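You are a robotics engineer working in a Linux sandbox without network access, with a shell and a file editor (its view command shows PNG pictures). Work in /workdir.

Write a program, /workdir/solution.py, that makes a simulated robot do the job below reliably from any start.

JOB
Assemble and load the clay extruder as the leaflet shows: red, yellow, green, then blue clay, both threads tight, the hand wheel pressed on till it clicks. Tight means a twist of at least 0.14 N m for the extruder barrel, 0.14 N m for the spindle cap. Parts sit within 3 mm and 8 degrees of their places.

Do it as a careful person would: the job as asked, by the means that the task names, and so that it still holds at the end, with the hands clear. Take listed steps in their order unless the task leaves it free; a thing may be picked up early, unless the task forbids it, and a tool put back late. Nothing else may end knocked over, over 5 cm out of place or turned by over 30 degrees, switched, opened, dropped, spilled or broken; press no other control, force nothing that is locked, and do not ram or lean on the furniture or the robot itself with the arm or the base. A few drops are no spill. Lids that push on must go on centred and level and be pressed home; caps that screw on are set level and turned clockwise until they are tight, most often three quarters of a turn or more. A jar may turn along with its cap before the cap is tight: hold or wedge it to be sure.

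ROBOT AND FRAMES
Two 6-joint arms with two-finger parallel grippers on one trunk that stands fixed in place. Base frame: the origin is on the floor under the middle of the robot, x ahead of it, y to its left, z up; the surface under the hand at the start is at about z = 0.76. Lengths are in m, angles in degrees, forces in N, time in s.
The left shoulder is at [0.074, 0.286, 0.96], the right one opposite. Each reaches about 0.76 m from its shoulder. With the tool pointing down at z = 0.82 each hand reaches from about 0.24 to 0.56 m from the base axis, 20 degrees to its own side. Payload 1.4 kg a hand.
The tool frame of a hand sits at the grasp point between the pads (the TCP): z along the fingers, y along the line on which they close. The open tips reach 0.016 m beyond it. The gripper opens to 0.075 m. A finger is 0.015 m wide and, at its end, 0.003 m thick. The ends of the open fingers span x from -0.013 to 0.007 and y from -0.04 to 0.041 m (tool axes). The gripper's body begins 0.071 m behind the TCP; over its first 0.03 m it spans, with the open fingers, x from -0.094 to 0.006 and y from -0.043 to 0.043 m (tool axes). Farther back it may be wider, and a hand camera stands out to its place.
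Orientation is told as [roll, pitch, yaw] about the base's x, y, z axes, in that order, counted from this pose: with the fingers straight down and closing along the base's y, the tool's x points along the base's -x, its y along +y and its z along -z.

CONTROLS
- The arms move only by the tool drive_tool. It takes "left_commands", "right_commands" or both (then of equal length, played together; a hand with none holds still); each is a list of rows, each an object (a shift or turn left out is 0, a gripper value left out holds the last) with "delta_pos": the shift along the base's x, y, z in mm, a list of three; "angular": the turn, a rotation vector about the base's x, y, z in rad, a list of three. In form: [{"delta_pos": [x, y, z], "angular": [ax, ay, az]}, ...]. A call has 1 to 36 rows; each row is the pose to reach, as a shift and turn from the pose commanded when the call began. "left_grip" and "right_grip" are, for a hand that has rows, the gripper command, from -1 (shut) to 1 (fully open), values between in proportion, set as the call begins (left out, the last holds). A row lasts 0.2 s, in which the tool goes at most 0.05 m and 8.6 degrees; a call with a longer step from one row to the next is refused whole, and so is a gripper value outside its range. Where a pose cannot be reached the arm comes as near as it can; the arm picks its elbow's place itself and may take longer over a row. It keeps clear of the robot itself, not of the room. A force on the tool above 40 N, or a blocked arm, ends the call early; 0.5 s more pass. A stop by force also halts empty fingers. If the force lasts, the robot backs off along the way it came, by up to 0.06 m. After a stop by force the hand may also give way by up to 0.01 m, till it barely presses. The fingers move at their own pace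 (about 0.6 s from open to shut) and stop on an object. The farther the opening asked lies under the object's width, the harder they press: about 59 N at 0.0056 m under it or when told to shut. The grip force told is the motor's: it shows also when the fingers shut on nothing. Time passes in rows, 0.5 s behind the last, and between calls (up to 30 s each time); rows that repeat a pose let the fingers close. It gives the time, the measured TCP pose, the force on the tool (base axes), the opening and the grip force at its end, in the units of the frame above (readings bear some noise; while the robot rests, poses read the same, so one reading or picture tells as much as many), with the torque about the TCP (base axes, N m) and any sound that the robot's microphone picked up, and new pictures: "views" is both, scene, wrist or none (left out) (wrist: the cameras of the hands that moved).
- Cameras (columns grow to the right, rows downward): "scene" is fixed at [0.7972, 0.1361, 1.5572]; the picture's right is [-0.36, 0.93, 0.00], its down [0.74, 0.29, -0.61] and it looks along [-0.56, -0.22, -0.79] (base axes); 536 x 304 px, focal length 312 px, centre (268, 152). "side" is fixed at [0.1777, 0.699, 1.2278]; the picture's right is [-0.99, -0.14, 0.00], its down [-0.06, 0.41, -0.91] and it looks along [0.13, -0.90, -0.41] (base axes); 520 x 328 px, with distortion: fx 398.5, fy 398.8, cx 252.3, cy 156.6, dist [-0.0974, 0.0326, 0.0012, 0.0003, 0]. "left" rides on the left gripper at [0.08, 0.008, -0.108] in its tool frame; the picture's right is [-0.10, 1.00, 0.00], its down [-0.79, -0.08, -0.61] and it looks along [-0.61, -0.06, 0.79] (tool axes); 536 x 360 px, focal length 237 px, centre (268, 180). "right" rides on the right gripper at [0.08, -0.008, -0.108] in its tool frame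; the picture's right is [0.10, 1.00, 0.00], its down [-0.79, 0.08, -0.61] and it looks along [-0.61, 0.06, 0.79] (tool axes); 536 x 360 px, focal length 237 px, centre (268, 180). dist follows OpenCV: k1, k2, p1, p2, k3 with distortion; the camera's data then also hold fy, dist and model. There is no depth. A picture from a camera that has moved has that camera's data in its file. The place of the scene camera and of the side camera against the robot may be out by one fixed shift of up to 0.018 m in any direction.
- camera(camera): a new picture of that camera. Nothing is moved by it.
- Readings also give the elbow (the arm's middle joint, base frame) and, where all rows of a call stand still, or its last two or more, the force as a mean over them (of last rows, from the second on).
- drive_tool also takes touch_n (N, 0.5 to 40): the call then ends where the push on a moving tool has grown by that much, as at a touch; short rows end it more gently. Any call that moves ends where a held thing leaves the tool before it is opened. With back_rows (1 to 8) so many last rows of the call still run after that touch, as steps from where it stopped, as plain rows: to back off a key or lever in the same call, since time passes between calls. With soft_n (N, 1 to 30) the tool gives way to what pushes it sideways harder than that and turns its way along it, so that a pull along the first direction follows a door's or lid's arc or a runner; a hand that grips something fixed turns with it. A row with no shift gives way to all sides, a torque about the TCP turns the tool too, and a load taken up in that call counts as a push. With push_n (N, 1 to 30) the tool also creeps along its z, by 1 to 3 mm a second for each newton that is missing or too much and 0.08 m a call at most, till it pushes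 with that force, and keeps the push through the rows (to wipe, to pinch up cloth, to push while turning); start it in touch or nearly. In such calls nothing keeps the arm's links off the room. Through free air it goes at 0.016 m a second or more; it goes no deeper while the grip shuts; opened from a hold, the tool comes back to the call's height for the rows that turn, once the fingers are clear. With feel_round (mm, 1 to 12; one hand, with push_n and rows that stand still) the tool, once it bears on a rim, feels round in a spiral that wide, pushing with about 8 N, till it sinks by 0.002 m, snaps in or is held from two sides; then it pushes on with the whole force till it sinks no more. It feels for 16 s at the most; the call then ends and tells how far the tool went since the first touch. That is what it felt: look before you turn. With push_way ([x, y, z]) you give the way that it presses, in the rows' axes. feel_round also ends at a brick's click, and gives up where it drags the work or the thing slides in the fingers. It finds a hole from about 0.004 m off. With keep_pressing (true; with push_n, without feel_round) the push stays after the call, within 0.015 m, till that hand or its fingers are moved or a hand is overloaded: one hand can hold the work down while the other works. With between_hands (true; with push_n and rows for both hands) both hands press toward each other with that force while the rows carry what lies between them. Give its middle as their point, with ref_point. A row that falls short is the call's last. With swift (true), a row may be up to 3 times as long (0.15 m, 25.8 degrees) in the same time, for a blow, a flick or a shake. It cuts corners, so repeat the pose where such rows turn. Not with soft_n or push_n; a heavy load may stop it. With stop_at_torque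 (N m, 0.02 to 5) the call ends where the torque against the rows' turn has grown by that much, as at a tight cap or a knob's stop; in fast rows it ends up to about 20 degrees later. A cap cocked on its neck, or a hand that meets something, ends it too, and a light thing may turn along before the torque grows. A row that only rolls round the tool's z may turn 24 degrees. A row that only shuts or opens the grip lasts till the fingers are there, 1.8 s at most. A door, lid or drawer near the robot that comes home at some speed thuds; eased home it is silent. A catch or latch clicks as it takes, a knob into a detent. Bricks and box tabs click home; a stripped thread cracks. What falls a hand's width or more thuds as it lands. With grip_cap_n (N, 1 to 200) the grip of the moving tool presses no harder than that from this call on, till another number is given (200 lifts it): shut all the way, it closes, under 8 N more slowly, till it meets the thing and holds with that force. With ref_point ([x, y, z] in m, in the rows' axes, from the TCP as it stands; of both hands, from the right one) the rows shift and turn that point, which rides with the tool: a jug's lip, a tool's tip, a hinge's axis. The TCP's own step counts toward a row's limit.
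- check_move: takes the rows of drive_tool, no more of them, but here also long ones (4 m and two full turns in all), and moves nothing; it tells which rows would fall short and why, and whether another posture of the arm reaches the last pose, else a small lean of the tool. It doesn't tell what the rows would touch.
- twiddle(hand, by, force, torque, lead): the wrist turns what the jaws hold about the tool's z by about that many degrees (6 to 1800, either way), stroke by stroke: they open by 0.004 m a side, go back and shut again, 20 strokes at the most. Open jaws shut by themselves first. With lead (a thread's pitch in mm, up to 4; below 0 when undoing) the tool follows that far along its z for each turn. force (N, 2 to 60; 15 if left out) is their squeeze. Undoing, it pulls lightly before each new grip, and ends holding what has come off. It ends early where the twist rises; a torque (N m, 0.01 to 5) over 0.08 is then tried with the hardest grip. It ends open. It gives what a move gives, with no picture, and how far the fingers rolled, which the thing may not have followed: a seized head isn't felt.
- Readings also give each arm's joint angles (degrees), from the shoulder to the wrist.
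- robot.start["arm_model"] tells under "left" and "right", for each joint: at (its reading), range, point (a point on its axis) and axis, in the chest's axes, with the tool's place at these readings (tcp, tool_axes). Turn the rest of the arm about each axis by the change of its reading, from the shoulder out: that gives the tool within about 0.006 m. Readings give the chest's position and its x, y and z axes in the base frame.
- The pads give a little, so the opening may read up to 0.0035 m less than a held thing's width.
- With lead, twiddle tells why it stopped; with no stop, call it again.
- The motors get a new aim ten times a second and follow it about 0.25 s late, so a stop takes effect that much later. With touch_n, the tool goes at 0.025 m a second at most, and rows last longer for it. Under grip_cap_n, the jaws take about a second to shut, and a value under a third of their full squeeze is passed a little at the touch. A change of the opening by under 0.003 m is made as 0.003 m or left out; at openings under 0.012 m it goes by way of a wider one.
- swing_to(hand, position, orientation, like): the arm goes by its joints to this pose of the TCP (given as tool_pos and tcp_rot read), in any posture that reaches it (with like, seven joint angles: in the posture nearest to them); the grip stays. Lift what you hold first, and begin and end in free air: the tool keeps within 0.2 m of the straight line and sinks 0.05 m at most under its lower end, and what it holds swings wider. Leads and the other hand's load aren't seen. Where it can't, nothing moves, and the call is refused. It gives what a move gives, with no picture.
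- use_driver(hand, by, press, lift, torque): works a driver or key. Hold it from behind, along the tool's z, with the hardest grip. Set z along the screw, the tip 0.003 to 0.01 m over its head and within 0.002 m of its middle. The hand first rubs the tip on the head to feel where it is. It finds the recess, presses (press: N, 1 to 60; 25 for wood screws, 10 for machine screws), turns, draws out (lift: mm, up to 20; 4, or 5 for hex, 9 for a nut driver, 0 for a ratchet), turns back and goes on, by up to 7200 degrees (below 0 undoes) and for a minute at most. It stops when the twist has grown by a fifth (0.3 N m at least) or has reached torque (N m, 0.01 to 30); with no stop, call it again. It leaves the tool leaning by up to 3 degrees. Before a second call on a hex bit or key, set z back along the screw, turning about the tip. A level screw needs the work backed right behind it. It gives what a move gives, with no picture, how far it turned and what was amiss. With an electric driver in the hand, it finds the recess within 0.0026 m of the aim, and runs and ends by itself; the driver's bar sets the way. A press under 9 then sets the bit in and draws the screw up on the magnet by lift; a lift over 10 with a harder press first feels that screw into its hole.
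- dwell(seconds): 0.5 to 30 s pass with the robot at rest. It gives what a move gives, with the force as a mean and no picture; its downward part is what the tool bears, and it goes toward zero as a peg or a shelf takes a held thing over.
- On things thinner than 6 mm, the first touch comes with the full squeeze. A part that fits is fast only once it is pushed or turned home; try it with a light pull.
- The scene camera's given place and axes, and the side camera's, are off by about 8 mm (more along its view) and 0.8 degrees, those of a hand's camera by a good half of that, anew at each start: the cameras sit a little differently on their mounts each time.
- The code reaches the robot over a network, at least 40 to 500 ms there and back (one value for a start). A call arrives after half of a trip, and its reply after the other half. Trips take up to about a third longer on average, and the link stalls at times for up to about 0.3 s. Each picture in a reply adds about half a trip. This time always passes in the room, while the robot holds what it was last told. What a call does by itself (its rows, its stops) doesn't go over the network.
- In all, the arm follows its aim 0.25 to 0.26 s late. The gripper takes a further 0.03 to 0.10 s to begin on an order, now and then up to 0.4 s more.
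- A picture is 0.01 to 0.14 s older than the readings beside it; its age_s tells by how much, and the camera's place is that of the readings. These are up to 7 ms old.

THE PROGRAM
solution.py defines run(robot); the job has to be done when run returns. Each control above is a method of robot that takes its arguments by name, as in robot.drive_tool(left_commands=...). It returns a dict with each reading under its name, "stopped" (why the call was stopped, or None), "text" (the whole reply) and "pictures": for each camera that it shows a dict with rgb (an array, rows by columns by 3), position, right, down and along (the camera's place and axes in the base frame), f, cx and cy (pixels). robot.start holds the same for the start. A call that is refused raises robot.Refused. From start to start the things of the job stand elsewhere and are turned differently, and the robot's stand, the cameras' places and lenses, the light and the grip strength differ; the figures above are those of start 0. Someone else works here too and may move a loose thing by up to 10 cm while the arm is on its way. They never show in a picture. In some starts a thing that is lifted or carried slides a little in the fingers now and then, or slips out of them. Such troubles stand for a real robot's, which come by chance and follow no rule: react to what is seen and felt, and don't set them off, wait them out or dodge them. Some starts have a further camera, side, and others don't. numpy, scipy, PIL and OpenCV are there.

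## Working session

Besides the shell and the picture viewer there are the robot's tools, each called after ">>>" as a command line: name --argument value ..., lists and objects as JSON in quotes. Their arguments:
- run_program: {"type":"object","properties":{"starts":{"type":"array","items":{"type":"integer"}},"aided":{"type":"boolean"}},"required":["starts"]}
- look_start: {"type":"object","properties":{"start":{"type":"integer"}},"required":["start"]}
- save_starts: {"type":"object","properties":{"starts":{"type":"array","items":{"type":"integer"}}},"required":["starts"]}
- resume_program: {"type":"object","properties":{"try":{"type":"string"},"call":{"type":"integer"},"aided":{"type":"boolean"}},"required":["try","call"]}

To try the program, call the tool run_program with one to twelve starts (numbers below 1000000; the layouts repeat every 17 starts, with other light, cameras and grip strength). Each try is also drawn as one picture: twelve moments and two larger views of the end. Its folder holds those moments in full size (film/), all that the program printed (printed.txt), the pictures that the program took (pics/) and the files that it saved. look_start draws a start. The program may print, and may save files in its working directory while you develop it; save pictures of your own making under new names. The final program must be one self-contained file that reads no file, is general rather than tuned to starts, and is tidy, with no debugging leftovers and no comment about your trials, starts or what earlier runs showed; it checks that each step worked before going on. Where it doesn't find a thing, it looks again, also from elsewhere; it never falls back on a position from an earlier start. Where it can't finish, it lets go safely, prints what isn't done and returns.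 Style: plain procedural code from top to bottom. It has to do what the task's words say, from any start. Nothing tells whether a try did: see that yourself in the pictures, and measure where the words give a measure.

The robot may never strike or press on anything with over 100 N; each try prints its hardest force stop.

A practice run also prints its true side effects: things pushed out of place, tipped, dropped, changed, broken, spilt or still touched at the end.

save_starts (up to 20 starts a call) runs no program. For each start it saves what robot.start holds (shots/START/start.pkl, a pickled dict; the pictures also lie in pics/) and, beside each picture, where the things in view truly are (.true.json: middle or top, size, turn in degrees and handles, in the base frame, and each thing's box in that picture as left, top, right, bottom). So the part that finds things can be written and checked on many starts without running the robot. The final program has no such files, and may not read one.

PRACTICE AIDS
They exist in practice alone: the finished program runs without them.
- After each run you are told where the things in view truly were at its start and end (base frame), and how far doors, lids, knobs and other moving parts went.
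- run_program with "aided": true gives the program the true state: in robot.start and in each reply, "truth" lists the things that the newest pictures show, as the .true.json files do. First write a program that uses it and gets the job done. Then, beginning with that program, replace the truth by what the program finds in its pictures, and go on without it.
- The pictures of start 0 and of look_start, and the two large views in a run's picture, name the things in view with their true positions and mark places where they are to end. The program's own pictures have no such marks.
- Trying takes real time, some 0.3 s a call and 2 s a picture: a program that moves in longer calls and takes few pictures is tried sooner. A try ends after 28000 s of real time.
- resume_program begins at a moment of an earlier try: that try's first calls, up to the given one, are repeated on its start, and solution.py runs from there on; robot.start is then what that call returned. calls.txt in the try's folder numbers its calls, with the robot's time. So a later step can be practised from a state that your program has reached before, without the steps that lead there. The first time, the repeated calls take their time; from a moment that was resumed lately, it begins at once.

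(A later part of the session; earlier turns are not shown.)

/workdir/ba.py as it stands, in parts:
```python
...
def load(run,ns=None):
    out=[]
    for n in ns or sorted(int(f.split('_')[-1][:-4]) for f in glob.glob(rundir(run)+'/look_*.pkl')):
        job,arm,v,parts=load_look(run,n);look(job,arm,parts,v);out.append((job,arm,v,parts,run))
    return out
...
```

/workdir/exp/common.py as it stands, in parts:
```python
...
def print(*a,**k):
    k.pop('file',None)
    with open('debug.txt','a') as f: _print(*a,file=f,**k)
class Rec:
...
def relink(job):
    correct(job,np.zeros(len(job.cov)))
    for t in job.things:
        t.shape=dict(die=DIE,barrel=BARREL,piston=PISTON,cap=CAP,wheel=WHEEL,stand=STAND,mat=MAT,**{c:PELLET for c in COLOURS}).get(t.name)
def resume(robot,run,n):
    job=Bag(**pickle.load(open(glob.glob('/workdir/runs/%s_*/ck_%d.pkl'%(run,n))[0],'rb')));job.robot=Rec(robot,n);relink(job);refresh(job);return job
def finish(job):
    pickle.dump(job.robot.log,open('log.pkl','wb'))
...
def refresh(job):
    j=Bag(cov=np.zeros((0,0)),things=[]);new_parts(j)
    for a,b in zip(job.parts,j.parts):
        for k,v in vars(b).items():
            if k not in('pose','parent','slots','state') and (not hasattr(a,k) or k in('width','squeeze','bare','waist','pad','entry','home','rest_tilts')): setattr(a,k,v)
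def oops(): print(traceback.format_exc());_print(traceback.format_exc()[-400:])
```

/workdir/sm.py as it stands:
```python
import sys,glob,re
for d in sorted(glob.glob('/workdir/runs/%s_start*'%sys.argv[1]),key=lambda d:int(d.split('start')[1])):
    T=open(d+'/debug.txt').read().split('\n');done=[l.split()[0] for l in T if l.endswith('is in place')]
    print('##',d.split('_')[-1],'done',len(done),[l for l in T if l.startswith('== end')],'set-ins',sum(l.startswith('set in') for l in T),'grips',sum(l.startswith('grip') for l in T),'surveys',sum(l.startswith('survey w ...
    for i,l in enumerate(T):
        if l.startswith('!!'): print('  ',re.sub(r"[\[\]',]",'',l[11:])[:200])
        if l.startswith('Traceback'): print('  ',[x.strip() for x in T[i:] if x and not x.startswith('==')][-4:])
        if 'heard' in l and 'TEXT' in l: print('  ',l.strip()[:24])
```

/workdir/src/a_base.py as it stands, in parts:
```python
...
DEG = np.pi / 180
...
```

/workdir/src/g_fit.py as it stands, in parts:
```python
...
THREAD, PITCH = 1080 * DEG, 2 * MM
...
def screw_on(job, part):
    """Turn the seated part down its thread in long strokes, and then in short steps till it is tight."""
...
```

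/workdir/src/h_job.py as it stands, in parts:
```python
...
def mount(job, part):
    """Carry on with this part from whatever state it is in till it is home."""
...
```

>>> run_program --starts '[43,46,34,30,45,38]' --aided true

```text
start 43: the program ran to its end; ended at 1174 s after 570 calls; force stops 0; side effects: none; picture: runs/044_start43/film.png
truly, at the start (base frame, m): brass die middle [0.258, 0.096, 0.765], turned 103.0 degrees; clay pellet middle [0.315, 0.082, 0.778], turned 132.0 degrees; clay pellet middle [0.431, -0.212, 0.778], turned 166.0 degrees; clay pellet middle [0.4, -0.167, 0.778], turned 119.0 degrees; clay pellet middle [0.429, -0.107, 0.778], turned 50.0 degrees; piston middle [0.438, 0.338, 0.776], turned -11.0 degrees; extruder barrel middle [0.305, 0.333, 0.786], turned -22.0 degrees; spindle cap middle [0.28, -0.113, 0.78], turned -160.0 degrees; hand wheel middle [0.535, -0.215, 0.782], turned 142.0 degrees; extruder board middle [0.42, 0.06, 0.764], turned -90.0 degrees; extruder stand middle [0.47, 0.06, 0.799], turned -90.0 degrees; extruder leaflet middle [0.697, 0.004, 0.893], turned -94.0 degrees
truly, at the end (base frame, m): brass die middle [0.471, 0.06, 0.829], turned -21.0 degrees; clay pellet middle [0.47, 0.06, 0.844], turned 145.0 degrees; clay pellet middle [0.47, 0.06, 0.862], turned 147.0 degrees; clay pellet middle [0.47, 0.059, 0.88], turned 139.0 degrees; clay pellet middle [0.471, 0.06, 0.898], turned 65.0 degrees; piston middle [0.47, 0.06, 0.914], turned -51.0 degrees; extruder barrel middle [0.47, 0.06, 0.869], turned 165.0 degrees; spindle cap middle [0.47, 0.06, 0.947], turned -116.0 degrees; hand wheel middle [0.47, 0.06, 0.985], turned 174.0 degrees; extruder board middle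 [0.42, 0.06, 0.764], turned -90.0 degrees; extruder stand middle [0.47, 0.06, 0.799], turned -90.0 degrees

start 46: the program ran to its end; ended at 1216 s after 572 calls; force stops 0; side effects: none; picture: runs/044_start46/film.png
truly, at the start (base frame, m): brass die middle [0.214, -0.177, 0.77], turned 159.0 degrees; clay pellet middle [0.405, 0.098, 0.778], turned -102.0 degrees; clay pellet middle [0.251, -0.027, 0.778], turned 151.0 degrees; clay pellet middle [0.226, -0.272, 0.778], turned -136.0 degrees; clay pellet middle [0.277, -0.186, 0.778], turned 38.0 degrees; piston middle [0.395, 0.24, 0.776], turned -86.0 degrees; extruder barrel middle [0.328, 0.277, 0.782], turned 54.0 degrees; spindle cap middle [0.379, -0.335, 0.777], turned -159.0 degrees; hand wheel middle [0.401, -0.304, 0.782], turned 132.0 degrees; extruder board middle [0.37, -0.04, 0.764], turned -90.0 degrees; extruder stand middle [0.42, -0.04, 0.799], turned -90.0 degrees; extruder leaflet middle [0.658, -0.071, 0.893], turned -88.0 degrees
truly, at the end (base frame, m): brass die middle [0.42, -0.039, 0.829], turned 45.0 degrees; clay pellet middle [0.42, -0.04, 0.844], turned -113.0 degrees; clay pellet middle [0.42, -0.04, 0.862], turned 79.0 degrees; clay pellet middle [0.42, -0.039, 0.88], turned 172.0 degrees; clay pellet middle [0.42, -0.04, 0.898], turned 6.0 degrees; piston middle [0.42, -0.04, 0.914], turned -99.0 degrees; extruder barrel middle [0.42, -0.04, 0.869], turned 34.0 degrees; spindle cap middle [0.42, -0.04, 0.947], turned 65.0 degrees; hand wheel middle [0.42, -0.04, 0.985], turned 172.0 degrees; extruder board middle [0.37, -0.04, 0.764], turned -90.0 degrees; extruder stand middle [0.42, -0.04, 0.799], turned -90.0 degrees
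truly, parts that move: cat's head turns from -20 (shut) to 20 (open) degrees: -0 at the start, -0 to -0 on the way, -0 at the end

start 34: the program ran to its end; ended at 1022 s after 521 calls; force stops 0; side effects: none; picture: runs/044_start34/film.png
truly, at the start (base frame, m): brass die middle [0.212, 0.064, 0.769], turned 131.0 degrees; clay pellet middle [0.286, -0.225, 0.778], turned -68.0 degrees; clay pellet middle [0.278, -0.109, 0.778], turned 66.0 degrees; clay pellet middle [0.316, -0.078, 0.778], turned -89.0 degrees; clay pellet middle [0.209, -0.254, 0.771], turned -98.0 degrees; piston middle [0.252, 0.008, 0.776], turned -12.0 degrees; extruder barrel middle [0.394, 0.224, 0.788], turned -78.0 degrees; spindle cap middle [0.42, -0.379, 0.774], turned 170.0 degrees; hand wheel middle [0.466, -0.332, 0.782], turned -34.0 degrees; extruder board middle [0.37, -0.04, 0.764], turned -90.0 degrees; extruder stand middle [0.42, -0.04, 0.799], turned -90.0 degrees; extruder leaflet middle [0.671, -0.004, 0.893], turned -90.0 degrees
truly, at the end (base frame, m): brass die middle [0.421, -0.04, 0.829], turned -169.0 degrees; clay pellet middle [0.42, -0.04, 0.844], turned -111.0 degrees; clay pellet middle [0.421, -0.039, 0.862], turned 33.0 degrees; clay pellet middle [0.421, -0.039, 0.88], turned -96.0 degrees; clay pellet middle [0.421, -0.04, 0.898], turned -86.0 degrees; piston middle [0.421, -0.04, 0.914], turned -53.0 degrees; extruder barrel middle [0.42, -0.04, 0.869], turned 152.0 degrees; spindle cap middle [0.42, -0.04, 0.947], turned 130.0 degrees; hand wheel middle [0.42, -0.04, 0.985], turned 7.0 degrees; extruder board middle [0.37, -0.04, 0.764], turned -90.0 degrees; extruder stand middle [0.42, -0.04, 0.799], turned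 -90.0 degrees

start 30: the program ran to its end; ended at 992 s after 551 calls; force stops 0; side effects: none; picture: runs/044_start30/film.png
truly, at the start (base frame, m): brass die middle [0.274, 0.091, 0.774], turned -26.0 degrees; clay pellet middle [0.316, -0.148, 0.778], turned 178.0 degrees; clay pellet middle [0.478, -0.271, 0.778], turned -5.0 degrees; clay pellet middle [0.366, -0.12, 0.778], turned 12.0 degrees; clay pellet middle [0.258, 0.033, 0.778], turned -174.0 degrees; piston middle [0.411, 0.258, 0.776], turned -39.0 degrees; extruder barrel middle [0.338, 0.276, 0.786], turned 166.0 degrees; spindle cap middle [0.25, -0.212, 0.783], turned 68.0 degrees; hand wheel middle [0.317, -0.274, 0.782], turned -128.0 degrees; extruder stand middle [0.42, 0.01, 0.799], turned -90.0 degrees; extruder board middle [0.37, 0.01, 0.764], turned -90.0 degrees; extruder leaflet middle [0.654, -0.038, 0.893], turned -93.0 degrees
truly, at the end (base frame, m): brass die middle [0.42, 0.01, 0.829], turned -36.0 degrees; clay pellet middle [0.42, 0.01, 0.844], turned 174.0 degrees; clay pellet middle [0.421, 0.01, 0.862], turned 28.0 degrees; clay pellet middle [0.42, 0.009, 0.88], turned 18.0 degrees; clay pellet middle [0.42, 0.009, 0.898], turned 149.0 degrees; piston middle [0.421, 0.01, 0.914], turned -69.0 degrees; extruder barrel middle [0.421, 0.01, 0.869], turned 126.0 degrees; spindle cap middle [0.421, 0.01, 0.947], turned -144.0 degrees; hand wheel middle [0.421, 0.01, 0.985], turned -137.0 degrees

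start 45: the program ran to its end; ended at 1130 s after 582 calls; force stops 0; side effects: none; picture: runs/044_start45/film.png
truly, at the start (base frame, m): brass die middle [0.356, -0.079, 0.774], turned 180.0 degrees; clay pellet middle [0.366, -0.182, 0.778], turned -94.0 degrees; clay pellet middle [0.249, -0.243, 0.77], turned 90.0 degrees; clay pellet middle [0.395, -0.138, 0.778], turned 39.0 degrees; clay pellet middle [0.321, 0.048, 0.778], turned -149.0 degrees; piston middle [0.261, 0.091, 0.77], turned 90.0 degrees; extruder barrel middle [0.304, 0.221, 0.787], turned 82.0 degrees; spindle cap middle [0.444, -0.327, 0.777], turned 101.0 degrees; hand wheel middle [0.517, -0.298, 0.782], turned 71.0 degrees; extruder board middle [0.42, -0.04, 0.764], turned -90.0 degrees; extruder stand middle [0.47, -0.04, 0.799], turned -90.0 degrees; extruder leaflet middle [0.708, -0.094, 0.893], turned -87.0 degrees
truly, at the end (base frame, m): brass die middle [0.47, -0.039, 0.829], turned 172.0 degrees; clay pellet middle [0.47, -0.04, 0.844], turned -81.0 degrees; clay pellet middle [0.471, -0.039, 0.862], turned -158.0 degrees; clay pellet middle [0.469, -0.04, 0.88], turned 42.0 degrees; clay pellet middle [0.471, -0.04, 0.898], turned -173.0 degrees; piston middle [0.47, -0.039, 0.914], turned -26.0 degrees; extruder barrel middle [0.47, -0.04, 0.869], turned 155.0 degrees; spindle cap middle [0.47, -0.04, 0.947], turned -154.0 degrees; hand wheel middle [0.47, -0.04, 0.985], turned 105.0 degrees; extruder board middle [0.42, -0.04, 0.764], turned -90.0 degrees; extruder stand middle [0.47, -0.04, 0.799], turned -90.0 degrees

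start 38: the program ran to its end; ended at 1180 s after 639 calls; force stops 0; side effects: none; picture: runs/044_start38/film.png
truly, at the start (base frame, m): brass die middle [0.466, 0.02, 0.774], turned -117.0 degrees; clay pellet middle [0.358, 0.066, 0.77], turned 89.0 degrees; clay pellet middle [0.461, -0.252, 0.778], turned -126.0 degrees; clay pellet middle [0.46, -0.027, 0.778], turned -35.0 degrees; clay pellet middle [0.477, -0.137, 0.778], turned -132.0 degrees; piston middle [0.617, 0.217, 0.776], turned -74.0 degrees; extruder barrel middle [0.471, 0.119, 0.788], turned -65.0 degrees; spindle cap middle [0.383, -0.072, 0.779], turned 161.0 degrees; hand wheel middle [0.388, -0.256, 0.782], turned 115.0 degrees; extruder board middle [0.52, -0.04, 0.764], turned -90.0 degrees; extruder stand middle [0.57, -0.04, 0.799], turned -90.0 degrees
truly, at the end (base frame, m): brass die middle [0.57, -0.042, 0.829], turned -100.0 degrees; clay pellet middle [0.57, -0.042, 0.844], turned -174.0 degrees; clay pellet middle [0.57, -0.042, 0.862], turned -100.0 degrees; clay pellet middle [0.569, -0.041, 0.88], turned -40.0 degrees; clay pellet middle [0.569, -0.042, 0.898], turned -125.0 degrees; piston middle [0.569, -0.042, 0.914], turned -91.0 degrees; extruder barrel middle [0.57, -0.042, 0.869], turned 164.0 degrees; spindle cap middle [0.57, -0.042, 0.947], turned -162.0 degrees; hand wheel middle [0.57, -0.042, 0.985], turned 101.0 degrees
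truly, parts that move: cat's head turns from -20 (shut) to 20 (open) degrees: -0 at the start, -0 to -0 on the way, -0 at the end
```

```bash
cd /workdir && python sm.py 044; for s in 43 46 34 30 45 38; do echo "--- $s"; grep -n "^[a-z]*: \|MOVED" runs/044_start$s/debug.txt | grep -v "offcut\|bead" | cut -c1-150; done
```

```text
## start30 done 9 ['== end t=992 cpu=109 mem=419'] set-ins 9 grips 10 surveys 1
   38 t=89 die the fingers closed to 0 mm not on the die mount fetch take_up pick close_on
   TEXT ['heard: snap']
## start34 done 9 ['== end t=1022 cpu=114 mem=418'] set-ins 9 grips 11 surveys 1
   TEXT ['heard: snap']
## start38 done 9 ['== end t=1180 cpu=147 mem=452'] set-ins 9 grips 13 surveys 2
   75 t=163 die the die slipped out of the fingers mount fetch take_up pick slide follow drive
   262 t=555 red the red is not where it was mount fetch take_up pick
   TEXT ['heard: snap', 'st
## start43 done 9 ['== end t=1173 cpu=112 mem=419'] set-ins 10 grips 11 surveys 1
   281 t=600 green the green is not where it was mount fetch take_up pick
   TEXT ['heard: snap', 'st
## start45 done 9 ['== end t=1130 cpu=125 mem=419'] set-ins 10 grips 12 surveys 1
   TEXT ['heard: snap']
## start46 done 9 ['== end t=1215 cpu=116 mem=423'] set-ins 10 grips 11 surveys 1
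   374 t=764 piston the piston is not where it was mount fetch take_up pick
   TEXT ['heard: snap']
--- 43
34:  MOVED 47 t=125 spindle cap [0.318, -0.181, 0.783] 107 nearest old [ 0.28  -0.113  0.78 ]
196:green: the green is not where it was
197:  MOVED 285 t=613 clay pellet [0.47, -0.199, 0.778] 0 nearest old [ 0.431 -0.212  0.778]
--- 46
33:  MOVED 47 t=120 brass die [0.309, -0.28, 0.774] 0 nearest old [ 0.214 -0.177  0.77 ]
256:piston: the piston is not where it was
257:  MOVED 376 t=769 piston [0.355, 0.197, 0.776] 0 nearest old [0.395 0.24  0.776]
--- 34
35:  MOVED 48 t=111 brass die [0.27, 0.08, 0.774] 0 nearest old [0.212 0.064 0.769]
229:  MOVED 328 t=622 clay pellet [0.348, -0.279, 0.778] 0 nearest old [ 0.35  -0.28   0.828]
--- 30
32:die: the fingers closed to 0 mm, not on the die
34:  MOVED 40 t=91 brass die [0.316, 0.043, 0.774] 0 nearest old [0.274 0.091 0.774]
--- 45
33:  MOVED 48 t=121 piston [0.399, 0.121, 0.779] 90 nearest old [0.261 0.091 0.77 ]
41:  MOVED 60 t=143 clay pellet [0.321, -0.279, 0.779] 89 nearest old [ 0.249 -0.243  0.77 ]
92:  MOVED 126 t=257 extruder barrel [0.318, 0.199, 0.787] 95 nearest old [0.304 0.221 0.787]
174:  MOVED 269 t=552 clay pellet [0.398, -0.273, 0.779] 90 nearest old [ 0.321 -0.279  0.779]
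--- 38
38:  MOVED 53 t=123 spindle cap [0.539, -0.239, 0.783] 107 nearest old [ 0.537 -0.24   0.832]
45:  MOVED 66 t=145 clay pellet [0.418, 0.199, 0.779] 90 nearest old [0.358 0.066 0.77 ]
58:die: the die slipped out of the fingers
59:  MOVED 78 t=168 brass die [0.461, 0.026, 0.774] 0 nearest old [0.466 0.02  0.774]
179:red: the red is not where it was
180:  MOVED 265 t=563 clay pellet [0.47, 0.208, 0.779] 90 nearest old [0.418 0.199 0.779]
```

View /workdir/runs/044_start43/film.png

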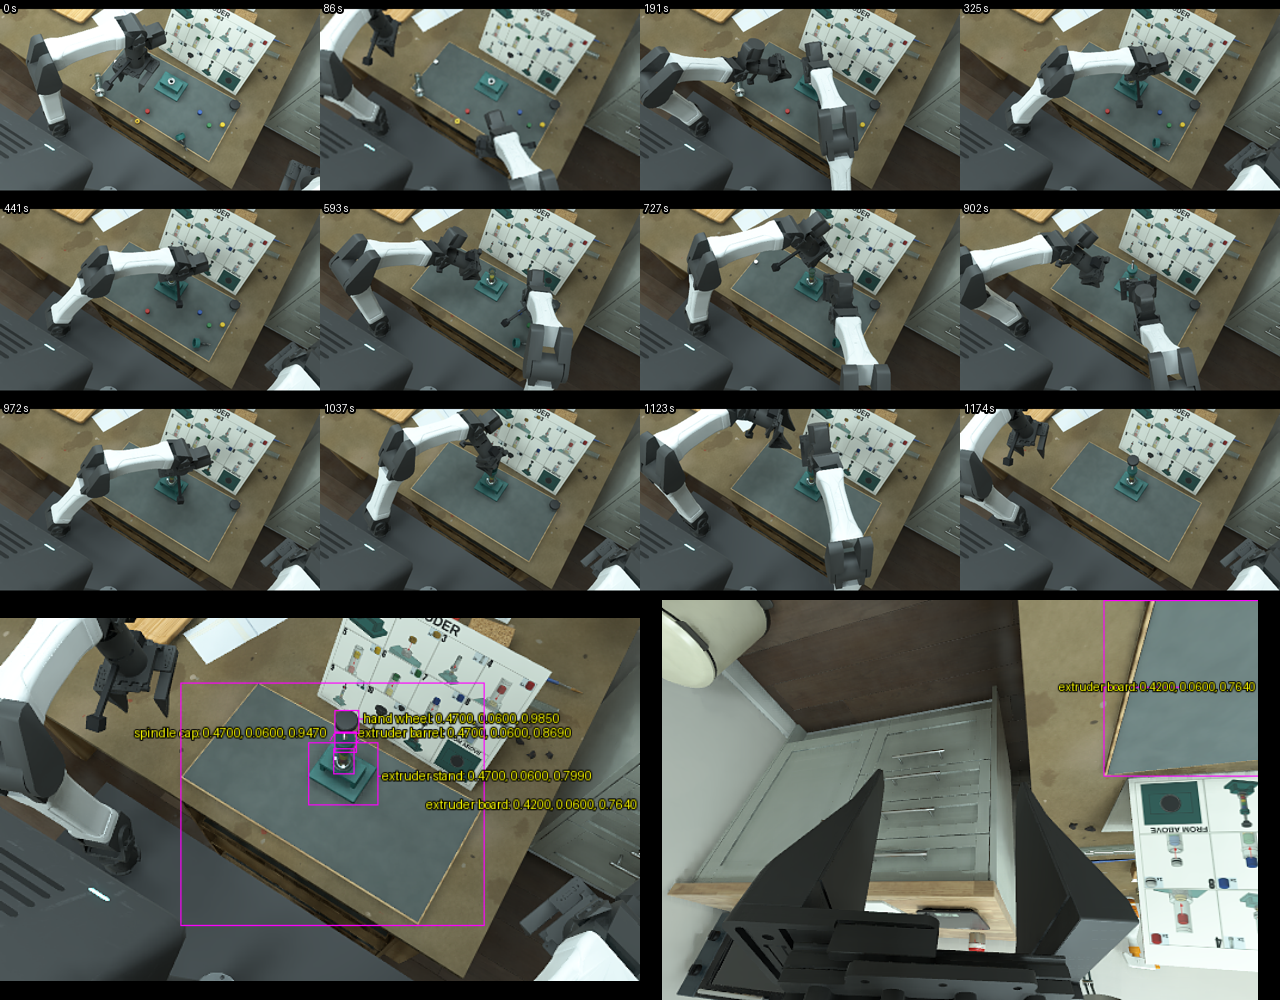

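```bash
cd /workdir && python - <<'E'
import glob,re
for f in sorted(glob.glob('runs/04[0-4]_*/debug.txt')):
    seq=[];name=''
    for l in open(f):
        m=re.match(r'== checkpoint \d+ mount (\w+)',l)
        if m: name=m[1]
        m=re.match(r'stroke ([-\d.]+) ([-\d.]+) ([-\d.]+)',l)
        if m and float(m[1])>1030: seq.append((float(m[1]),float(m[2]),float(m[3])))
        if l.startswith('depth') and seq:
            print(f[5:-10].replace('_start',':').ljust(7),name[:3],'%4.0f'%seq[-1][0],' '.join('%.2f'%s[2] for s in seq).replace('0.','.'),'| last steps',' '.join('%.0f'%s[1] for s in seq[-3:]));seq=[]
E
cat build.py
```

```text
040:0   bar 1101 .11 .08 .21 .25 .37 .70 .38 .40 .65 | last steps 10 9 7
040:14  bar 1094 .16 .14 .13 .18 .29 .35 .69 .50 | last steps 9 8 9
040:14  bar 1128 .59 .34 .36 .57 | last steps 9 9 8
040:14  cap 1103 .18 .15 .16 .15 .24 .29 .34 .62 .59 | last steps 9 9 7
040:16  bar 1102 .14 .09 .13 .17 .22 .35 .63 .31 .50 | last steps 8 10 8
040:16  cap 1103 .13 .07 .11 .15 .20 .34 .53 .13 .56 | last steps 8 10 8
040:3   bar 1110 .15 .11 .18 .18 .25 .36 .36 .29 .60 .76 | last steps 9 8 6
040:3   cap 1111 .16 .18 .15 .20 .27 .40 .40 .56 .12 .73 | last steps 9 9 7
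040:4   bar 1087 .12 .14 .16 .24 .33 .49 .59 | last steps 9 10 8
040:4   cap 1113 .14 .09 .10 .22 .33 .36 .73 .35 .42 .88 | last steps 10 9 7
040:7   bar 1098 .09 .12 .10 .19 .32 .33 .34 .76 .70 | last steps 9 8 5
040:7   cap 1092 .09 .12 .12 .13 .26 .33 .50 .69 | last steps 8 9 8
040:8   bar 1092 .13 .10 .14 .17 .28 .33 .55 .97 | last steps 9 8 7
040:9   bar 1106 .13 .12 .11 .12 .12 .19 .28 .35 .74 .70 | last steps 8 7 6
043:11  bar 1100 .12 .10 .14 .22 .31 .41 .48 .16 .56 | last steps 8 10 8
043:11  cap 1097 .12 .13 .09 .17 .21 .32 .44 .62 .75 | last steps 9 8 6
043:12  bar 1092 .11 .12 .08 .17 .29 .36 .54 .93 | last steps 8 8 7
043:15  bar 1097 .14 .10 .11 .10 .14 .30 .38 .96 .58 | last steps 8 7 7
043:15  cap 1098 .13 .14 .17 .17 .24 .31 .41 .89 .74 | last steps 9 7 7
043:5   bar 1095 .14 .10 .11 .18 .24 .38 .51 .46 | last steps 8 8 10
043:5   cap 1086 .14 .09 .13 .25 .31 .46 .45 | last steps 8 9 8
043:8   bar 1093 .11 .08 .12 .15 .27 .34 .49 .84 | last steps 9 8 8
043:8   cap 1094 .13 .14 .09 .19 .31 .35 .69 .73 | last steps 9 7 9
043:9   bar 1099 .13 .11 .13 .13 .18 .34 .36 .95 .86 | last steps 9 7 6
044:30  bar 1093 .10 .06 .09 .16 .29 .32 .49 .84 | last steps 9 8 7
044:30  cap 1093 .12 .11 .13 .24 .27 .33 .70 .69 | last steps 8 8 8
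044:34  bar 1092 .14 .15 .11 .16 .22 .36 .53 .85 | last steps 9 8 7
044:34  cap 1092 .11 .09 .12 .21 .26 .34 .54 .86 | last steps 9 8 7
044:38  bar 1094 .12 .11 .15 .17 .29 .38 .59 .62 | last steps 9 9 9
044:38  cap 1093 .11 .11 .08 .20 .27 .36 .62 1.33 | last steps 9 8 8
044:43  bar 1099 .11 .09 .14 .16 .24 .32 .33 .83 .55 | last steps 9 7 7
044:43  cap 1094 .12 .09 .17 .22 .33 .55 .29 .45 | last steps 8 9 9
044:45  bar 1084 .08 .12 .18 .22 .32 .79 .44 | last steps 8 8 9
044:45  cap 1090 .12 .10 .10 .18 .26 .35 .60 .56 | last steps 9 8 6
044:46  bar 1094 .11 .09 .09 .19 .24 .35 .60 .58 | last steps 8 8 9
044:46  cap 1093 .09 .06 .09 .21 .28 .36 .61 .59 | last steps 9 8 9
import sys,glob
files=sorted(glob.glob('/workdir/src/[a-x]_*.py'))+sys.argv[1:]
open('/workdir/solution.py','w').write('\n\n'.join(open(f).read().rstrip('\n')+'\n' for f in files))
```

```bash
cd /workdir && grep "checkpoint" runs/044_start34/debug.txt runs/044_start46/debug.txt | cut -c1-90; cat exp/e22.py | head -30; ls runs | tail -8; grep -l "yaw" exp/*.py
```

```text
runs/044_start34/debug.txt:== checkpoint 26 mount die loose t=42
runs/044_start34/debug.txt:== checkpoint 82 mount barrel loose t=157
runs/044_start34/debug.txt:== checkpoint 186 mount red loose t=384
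runs/044_start34/debug.txt:== checkpoint 231 mount yellow loose t=451
runs/044_start34/debug.txt:== checkpoint 266 mount green loose t=509
runs/044_start34/debug.txt:== checkpoint 302 mount blue loose t=569
runs/044_start34/debug.txt:== checkpoint 353 mount piston loose t=659
runs/044_start34/debug.txt:== checkpoint 386 mount cap loose t=717
runs/044_start34/debug.txt:== checkpoint 477 mount wheel loose t=942
runs/044_start46/debug.txt:== checkpoint 26 mount die loose t=51
runs/044_start46/debug.txt:== checkpoint 94 mount barrel loose t=196
runs/044_start46/debug.txt:== checkpoint 197 mount red loose t=453
runs/044_start46/debug.txt:== checkpoint 254 mount yellow loose t=540
runs/044_start46/debug.txt:== checkpoint 293 mount green loose t=607
runs/044_start46/debug.txt:== checkpoint 333 mount blue loose t=682
runs/044_start46/debug.txt:== checkpoint 368 mount piston loose t=747
runs/044_start46/debug.txt:== checkpoint 379 mount piston loose t=777
runs/044_start46/debug.txt:== checkpoint 424 mount cap loose t=864
runs/044_start46/debug.txt:== checkpoint 530 mount wheel loose t=1127
def run(robot):
    job=new_job(Rec(robot));L,R=job.arms;out=[];rnd=job.random
    def gap(a,b):
        (c,r),(t,s)=arm_balls(L,a,hand_balls(.075)),arm_balls(R,b,hand_balls(.075))
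        return (norm(c[:,:,None]-t[:,None])-r[:,None]-s).min((1,2))
    def rows(arm,Q):
        T0=frames(arm,arm.aim,False)[6]
        return [{"delta_pos":(t[:3]/MM).tolist(),"angular":t[3:].tolist()} for t in [twist_between(T0,T) for T in frames(arm,Q,False)[6]]]
    def rand(a,p): return ideal_joints(a,pose(p,tool_rotation(bearing(p-a.base)+rnd.uniform(-85,85)*DEG,rnd.uniform(-35,90)*DEG)))
    try:
        home=rest_joints(L)+[.4,0,0,0,0,0];travel(job,L,home)
        for k in range(16):
            while True:
                p=np.array([rnd.uniform(.33,.55),rnd.uniform(-.1,.1),rnd.uniform(.9,1.0)]);q=rand(R,p)
                if slack(q)>8*DEG and clearance(job,R,q,floor=.07)[0]>.04 and gap(home[None],q[None])[0]>.13: break
            travel(job,R,q)
            for j in range(22):
                while True:
                    q=rand(L,p+rnd.normal(size=3)*.08)
                    if slack(q)>6*DEG and gap(q[None],R.q[None])[0]<0: break
                A=np.linspace(L.aim,q,300);G=gap(A,R.q[None])
                i0=np.argmax(G<.10);i1=np.argmax(G<0);idx=np.r_[np.linspace(0,i0,8)[:-1],np.linspace(i0,i1,28)].round().astype(int)
                r=robot.check_move(left_commands=rows(L,A[idx]));out.append((A[idx],R.q,R.aim,r['text']))
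            pickle.dump(out,open('probe.pkl','wb'))
    except Exception: oops()
    finish(job)
043_start8
043_start9
044_start30
044_start34
044_start38
044_start43
044_start45
044_start46
exp/common.py
exp/e30.py
```

```bash
cd /workdir && cat > exp/e40.py <<'E'
_stroke,_set_grip=stroke,set_grip
def yaw_of(job,arm,part):
    for cam in (arm.name,'scene'):
        T=[t for t in job.robot.camera(camera=cam).get('truth',[]) if part.name in t['name']]
        if T: return T[0].get('yaw'),T[0]['centre'][2]
def stroke(job,arm,part,*a):
    r=_stroke(job,arm,part,*a);job.cur=part
    if part.turned>THREAD-60*DEG: print('TRUE stroke %.0f'%(part.turned/DEG),r,yaw_of(job,arm,part))
    return r
def set_grip(job,arm,opening,*a,**k):
    r=_set_grip(job,arm,opening,*a,**k);part=getattr(job,'cur',None)
    if part is not None and part.turned>THREAD-60*DEG: print('TRUE grip',opening,yaw_of(job,arm,part))
    return r
def run(robot):
    job=resume(robot,'044_start34'[:3]+'*t34' if 0 else '044',0) if 0 else None
    job=Bag(**pickle.load(open('/workdir/runs/044_start34/ck_82.pkl','rb')));job.robot=Rec(robot,82);relink(job);refresh(job)
    try:
        mount(job,job.barrel);print('TRUE after',yaw_of(job,job.arms[0],job.barrel))
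        for _ in range(2):
            screw_on(job,job.barrel);print('TRUE after',yaw_of(job,job.arms[0],job.barrel))
    except Exception: oops()
    finish(job)
E
python build.py exp/common.py exp/e40.py; sed -n 78,84p runs/044_start34/calls.txt | cut -c1-120; python - <<'E'
import pickle
L=pickle.load(open('/workdir/runs/044_start34/log.pkl','rb'))
for e in L[78:84]: print(e['n'],e['call'],e['r'].get('time_s'))
E
```

```text
78 154.8 s drive_tool
79 154.9 s camera
80 157.1 s drive_tool
81 157.3 s camera
82 157.8 s camera
83 161.2 s drive_tool
84 161.4 s camera
79 camera None
80 drive_tool 157.1
81 camera None
82 camera None
83 drive_tool 161.2
84 camera None
```

>>> resume_program --try "044_start34" --call 82 --aided true

```text
start 34: the program ran to its end; ended at 437 s after 136 calls; force stops 0; side effects: none; picture: runs/045_start34/film.png
truly, at the start (base frame, m): brass die middle [0.212, 0.064, 0.769], turned 131.0 degrees; clay pellet middle [0.286, -0.225, 0.778], turned -68.0 degrees; clay pellet middle [0.278, -0.109, 0.778], turned 66.0 degrees; clay pellet middle [0.316, -0.078, 0.778], turned -89.0 degrees; clay pellet middle [0.209, -0.254, 0.771], turned -98.0 degrees; piston middle [0.252, 0.008, 0.776], turned -12.0 degrees; extruder barrel middle [0.394, 0.224, 0.788], turned -78.0 degrees; spindle cap middle [0.42, -0.379, 0.774], turned 170.0 degrees; hand wheel middle [0.466, -0.332, 0.782], turned -34.0 degrees; extruder board middle [0.37, -0.04, 0.764], turned -90.0 degrees; extruder stand middle [0.42, -0.04, 0.799], turned -90.0 degrees; extruder leaflet middle [0.671, -0.004, 0.893], turned -90.0 degrees
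truly, at the end (base frame, m): brass die middle [0.42, -0.04, 0.829], turned -168.0 degrees; clay pellet middle [0.286, -0.225, 0.778], turned -68.0 degrees; clay pellet middle [0.278, -0.109, 0.778], turned 66.0 degrees; clay pellet middle [0.316, -0.078, 0.778], turned -89.0 degrees; clay pellet middle [0.21, -0.254, 0.769], turned -99.0 degrees; piston middle [0.252, 0.008, 0.776], turned -12.0 degrees; extruder barrel middle [0.42, -0.04, 0.869], turned 172.0 degrees; spindle cap middle [0.42, -0.379, 0.774], turned 170.0 degrees; hand wheel middle [0.466, -0.332, 0.782], turned -34.0 degrees; extruder stand middle [0.42, -0.04, 0.799], turned -91.0 degrees; extruder board middle [0.37, -0.04, 0.764], turned -90.0 degrees; extruder leaflet middle [0.671, -0.004, 0.893], turned -90.0 degrees
```

```bash
cd /workdir && grep "TRUE\|Trace\|Error" runs/045_start34/debug.txt | cut -c1-100
```

```text
TRUE stroke 1024 0.1 (-138.0, 0.869)
TRUE stroke 1034 0.15 (-148.0, 0.869)
TRUE stroke 1043 0.1 (-157.0, 0.869)
TRUE grip 0.075 (-156.0, 0.869)
TRUE grip 0 (-156.0, 0.869)
TRUE stroke 1052 0.15 (-165.0, 0.869)
TRUE stroke 1060 0.29 (-173.0, 0.869)
TRUE stroke 1069 0.37 (178.0, 0.869)
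TRUE stroke 1077 0.77 (172.0, 0.869)
TRUE stroke 1086 0.56 (172.0, 0.869)
TRUE grip 0.075 (172.0, 0.869)
TRUE after (172.0, 0.869)
TRUE grip 0 (172.0, 0.869)
TRUE stroke 1094 0.6 (172.0, 0.869)
TRUE stroke 1103 0.24 (172.0, 0.869)
TRUE stroke 1111 0.48 (172.0, 0.869)
TRUE stroke 1119 0.59 (172.0, 0.869)
TRUE grip 0.075 (172.0, 0.869)
TRUE after (172.0, 0.869)
TRUE grip 0 (172.0, 0.869)
TRUE stroke 1127 0.6 (172.0, 0.869)
TRUE stroke 1137 0.28 (172.0, 0.869)
TRUE stroke 1145 0.5 (172.0, 0.869)
TRUE stroke 1153 0.59 (171.0, 0.869)
TRUE grip 0.075 (172.0, 0.869)
TRUE after (172.0, 0.869)
```

```bash
cd /workdir && cp -r src src_044 && awk 'length>120{print FILENAME":"FNR": "$0}' src/*.py; grep -n "note(" src/*.py | cut -c1-110
```

```text
src/b_shapes.py:18:                balls=np.c_[heights[:, None] * EZ, np.array(radii) * MM], rims=np.array(rims) * MM, heart=heart * MM, paint=np.array(paint), dark=np.array(dark))
src/b_shapes.py:22:     return turned_shape(outlines, [(radius, 1.1 - half, half - 1.1), (radius - 1.1, -half, half)], [(radius, -half), (radius, half)],
src/b_shapes.py:26: PELLET = plug_shape(9.3, 8.9, [[(0, -8.9), (8.1, -8.9), (9.3, -7.7), (9.3, 7.7), (8.1, 8.9), (0, 8.9)]], [(2, 8.9), (6, 8.9), (9.3, 3)], [(30, 0)])
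src/b_shapes.py:27: DIE = plug_shape(10.6, 5.5, [[(3, -5.4), (3.3, -5.4, 1), (10.5, -5.2, 1), (10.5, 5.2, 1), (3.3, 5.4, 1), (3, 5.4)]], [(7, 5.5)], [(0.8, 5.5)])
src/b_shapes.py:28: PISTON = plug_shape(9.6, 7, [[(0, -6.7), (9.4, -6.7, 1), (9.4, 6.7, 1), (0, 6.7)], [(9.8, -2), (9.8, -1.4, 1), (9.8, 1.4, 1), (9.8, 2)]], [(2, 7), (6, 7), (9.6, 4.3)], [(9.8, 0)])
src/b_shapes.py:31:                        [(14, -30), (14, 33)], [(13.8, 47), (13.8, 53.5), (11, 53.5)]], [(22, -54, -39.9), (14.1, 33.8, 41)],
src/b_shapes.py:32:                       [(22, -54), (22, -40)] + [(14, z) for z in range(-26, 55, 16)], [(22, -50), (22, -44), (14.1, 37.4)], [(22, -61), (22, -31)], -47)
src/b_shapes.py:33: CAP = turned_shape([[(14.4, -30), (14.4, -35.8, 1), (18.8, -35.8), (19.8, -34.8, 1), (19.7, -19.3), (18.6, -18.1), (4.5, -18.2),
src/b_shapes.py:34:                      (4.5, 23.8), (3.8, 23.8), (3.8, 35), (3, 35.8), (0, 35.8)]], [(19.8, -34.7, -19.3), (18.8, -35.8, -18.2), (4.4, -18, 36)],
src/b_shapes.py:35:                    [(19.8, -35.8), (19.8, -18.5), (4.5, 0), (4.5, 12), (4.5, 24), (3.8, 35.8)], [(19.8, -31), (19.8, -23), (17, -35.8), (12, -18.2)], [(30, -27)], -27)
src/b_shapes.py:36: WHEEL = turned_shape([[(0, -13), (12, -13), (12.5, -12.5), (12.5, 0), (20, 0), (21.5, 1.8), (21.5, 10.5), (19.8, 12.2), (0, 12.2)]],
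src/b_shapes.py:37:                      [(12.5, -13, 0), (21.5, 1.8, 10.5), (19.8, 0, 12.2)], [(12.5, -13), (21.5, 1), (21.5, 12.2)], [(7, 12.2), (16, 12.2), (21.5, 6), (12.5, -7), (7, -13)], [(30, 6)], 6)
src/b_shapes.py:39: STAND = Bag(glass=[], solids=[box((-50, 50), (-60, 60), (0, 11.5)), box((-24.5, 24.5), (-45.6, 45.6), (0, 46)), drum(15, 46, 60)])
src/b_shapes.py:180:         rows[:, thing.slots] = np.hstack([carried_twist(axes, point - frame[:3, 3]) for axes, frame in zip(before, chain)]
src/c_move.py:53:     """The arm's least gap to all else. Its fingers and load may touch what is near, and nothing minds what is skipped."""
src/d_see.py:70:     edges = stand_edges(eye) if thing.shape is STAND else np.vstack([turned_edges(o, eye) for o in thing.shape.outlines])
src/d_see.py:106:     return edges[~covered & ~hidden(job, view.camera[:3, 3], apply(view.camera @ inverse(camera), edges[:, :3]), others)]
src/d_see.py:120:     return Bag(points=edges[:, :3], pull=pull, offsets=offsets, weights=weights, hits=hits, support=hits / (len(edges) + 3),
src/d_see.py:142:             return Bag(gain=fit.gain, guess=guess, cov=np.linalg.inv(information)[:len(guess), :len(guess)], camera=camera, poses=poses,
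src/e_look.py:88:     """Bring the other hand's camera to look at the point across the holder's line of sight; anew: from another place."""
src/e_look.py:92:         return (norm(np.cross(unit(eyes - point), sight)) - 3 * norm(eyes - point) - abs(unit(eyes - point)[:, 2] - 0.35)
src/e_look.py:95:     points = np.vstack([point, ring_of_points(point + EZ * 0.01, 0.01), ring_of_points(place_of(job.stand) + EZ * 0.046, 0.035)])
src/e_survey.py:48:             put(job, job.stand, "loose", job.board, pose(spot), np.array([1, 1, 0]) * (2 + attempt ** 2) * MM, [0, 0, DEG + attempt * DEG])
src/e_survey.py:55:                 return accept(job, view, refine(job, view, start, NEAR, np.linalg.solve(start.root, np.concatenate(twists))))
src/e_survey.py:71:                 put(job, job.stand, "loose", job.board, pose(spot, turn(yaw * EZ) @ before[:3, :3]), [0.015, 0.015, 0], [0, 0, 12 * DEG])
src/e_t_find.py:22:     rings = np.array([(r * np.cos(a), r * np.sin(a), z - shape.heart) for r, z in shape.rims for a in np.arange(8) * np.pi / 4])
src/e_t_find.py:42:     """Ready a fitted view for seeking parts: its place over the board, how far it sees, and where it shows the bench."""
src/e_t_find.py:58:     return np.exp(-(wrapped((hue - middle) * DEG) / (spread * DEG)) ** 4) * np.clip((saturation - least) / 0.15 + 0.5, 0, 1)
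src/e_t_find.py:66:         colour = hue_map(view, *HUES[part.name]) * (np.clip((contrast - 0.7) / 0.4, 0, 1) if part.name == "yellow" else 1)
src/e_t_find.py:100:     """How well the outlines and colours of a part at each of these poses match the view; its well lit top counts most."""
src/e_t_find.py:130:             spots = cv2.GaussianBlur(view.colours, (0, 0), 3) - cv2.GaussianBlur(view.colours, (0, 0), 12 if part.plug else 24)
src/e_t_find.py:157:     hearts = level(places) + EZ * (floor_under(job, places) + shape.rims[:, 0].max() * (1.8 if part.screws else 1.1))[:, None]
src/e_t_find.py:160:     places = places[random.choice(len(places), count, p=chances / chances.sum())] + random.normal(size=(count, 3)) * 2 * MM
src/e_t_find.py:162:     tilts = np.where(random.random(count) < (0.9 if part.screws else 0.3), part.rest_tilts[0], random.choice(7, count) * 30 * DEG)
src/e_t_find.py:172:         places, yaws, tilts = hearts[kin] + steps[:, :3] * 3 * MM, yaws[kin] + steps[:, 3] * 4 * MM / shape.half, tilts[kin] + steps[:, 4] * 0.1
src/e_t_find.py:227:             matrix, merit = seek(job, views, other, np.vstack([places[distances < 0.015]] * 5 + [places[distances < 0.13]]))
src/e_t_find.py:228:             note("close", other.name, merit, (matrix[:3, 3] - place_of(other)) / MM, angle_between(matrix[:3, 2], EZ) / DEG)
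src/f_hold.py:6: FINGER_RIM = np.vstack([np.linspace(TIP_CORNERS, TIP_CORNERS * [0, 1, 0] + np.outer([-30, -30, 6, 6], EX) * MM - EZ * 0.013, 12)]).reshape(-1, 3)
src/f_hold.py:13:     kinds = [("die", DIE, (22, 4.2, 5.5, 5, 5.5), 25, (0, 90), 0.2), ("barrel", BARREL, (28, 58, 58, 7.3, 13.3), 40, (95,), 0.12),
src/f_hold.py:15:              ("piston", PISTON, (20, 5.5, 7, 8, 16.6), 20, (0, 90), 0.115), ("cap", CAP, (40, -6, 9, 6, 12), 45, (107, 0), 0.14),
src/f_hold.py:38:     barrel = world_pose(job.barrel) if job.barrel.state == "fitted" else boss @ pose(EZ * (BARREL.half - job.barrel.home))
src/f_hold.py:107:                 unlike = norm((tools - failed)[:, :3, :3].reshape(-1, 9)) / 0.7 + norm((tools - failed)[:, :3, 3]) / 0.04
src/f_hold.py:109:             for lean, row, options in zip(leans[:, 0], merits.reshape(rolls.shape), in_part.reshape(*rolls.shape, 4, 4)):
src/f_hold.py:124:     spots = apply(job.board.pose, [(x, y, 0) for x in (-0.1, -0.06, -0.02, 0.02, 0.06) for y in np.arange(-0.24, 0.25, 0.04)])
src/f_hold.py:127:     room = np.min([distance_to_thing(thing, centres) - part.shape.balls[:, 3] for thing in present(job, [part])], 0).min(-1)
src/f_hold.py:133:             merits[free] = np.maximum(merits[free], at_seat + tool_merits(job, job.arms[HANDS.index(hand)], part, tools, wide_enough(part)))
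src/f_hold.py:156:     merits = tool_merits(job, arm, part, tools, wide_enough(part)) + 1.5 * places[1] - 2 * norm(tools[:, :3, 3] - place_of(part))
src/f_hold.py:226:         if set_grip(job, arm, 0, squeeze, rows)[arm.name + "_grasp_force"] > 0.5 * min(squeeze, 20) or arm.opening < 0.01:
src/f_hold.py:238:     put(job, part, "held", arm, tool @ held, np.array([1.5, 0.3, 1.5]) * MM, np.array([0.7, 3, 0.7]) * DEG, tool[:3, :3])
src/f_hold.py:319:         end, way = apply(landing(job, arm, part, seat[2])[1], -EZ * part.shape.half), jacobian(arm, lower_end(part))[:3, 1]
src/g_fit.py:29:     """Line the held part up and lower it into its seat; where it catches on the rim, stir, then lift it and begin again."""
src/g_fit.py:97:     merits = np.mean([likeness(view, view.camera, table, 1, hearts, np.tile(EZ, (len(hearts), 1))) for view in views], 0)
src/g_fit.py:119:         share = np.average([view.support[part.name] for view in views], weights=[view.count[part.name] + 1 for view in views])
src/g_fit.py:134:     points = np.vstack([point, ring_of_points(point, 0.015), ring_of_points(place_of(job.stand) + EZ * BRIDGE_TOP, 0.035)])
src/g_fit.py:202:     note("stroke", part.turned / DEG, angle / DEG, reading[arm.name + "_ft_torque"][2], reading[arm.name + "_force"], arm.opening / MM)
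src/c_move.py:245:    note("back off", arm.name, way, lengths[end] / MM, gaps[way, :end + 1].min() / MM, gaps[
src/e_survey.py:50:            note("board", arm.name, spot, [m.support for m in fit.matches])
src/e_t_find.py:213:        note("survey", part.name, merit, matrix[:3, 3] / MM, angle_between(matrix[:3, 2], 
src/e_t_find.py:228:            note("close", other.name, merit, (matrix[:3, 3] - place_of(other)) / MM, angle
src/f_hold.py:215:    note("pick", part.name, attempt, shift / MM)
src/f_hold.py:228:    note("closed", part.name, arm.opening / MM, job.reading[arm.name + "_grasp_force"], rows
src/f_hold.py:267:    note("grip", part.name, grip.arm.name, grip.lean, grip.merit, part.seat_merits.get((grip
src/f_hold.py:338:        note("align", part.name, gap / MM, miss()[1] / MM, tilt / DEG)
src/f_hold.py:354:def note(*words):
src/g_fit.py:35:            note("set", part.name, depth_in_seat(job, part) / MM, depth / MM)
src/g_fit.py:40:        note("set in", part.name, depth_in_seat(job, part) / MM, (seat_of(job, part)[:3, 3] - 
src/g_fit.py:120:    note("depth", part.name, depth / MM, part.home / MM, share)
src/g_fit.py:144:            note("press", force, job.reading[arm.name + "_force"], job.clicked)
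src/g_fit.py:202:    note("stroke", part.turned / DEG, angle / DEG, reading[arm.name + "_ft_torque"][2], readi
src/g_fit.py:211:    note("turning", arm.name, _, len(path))
```

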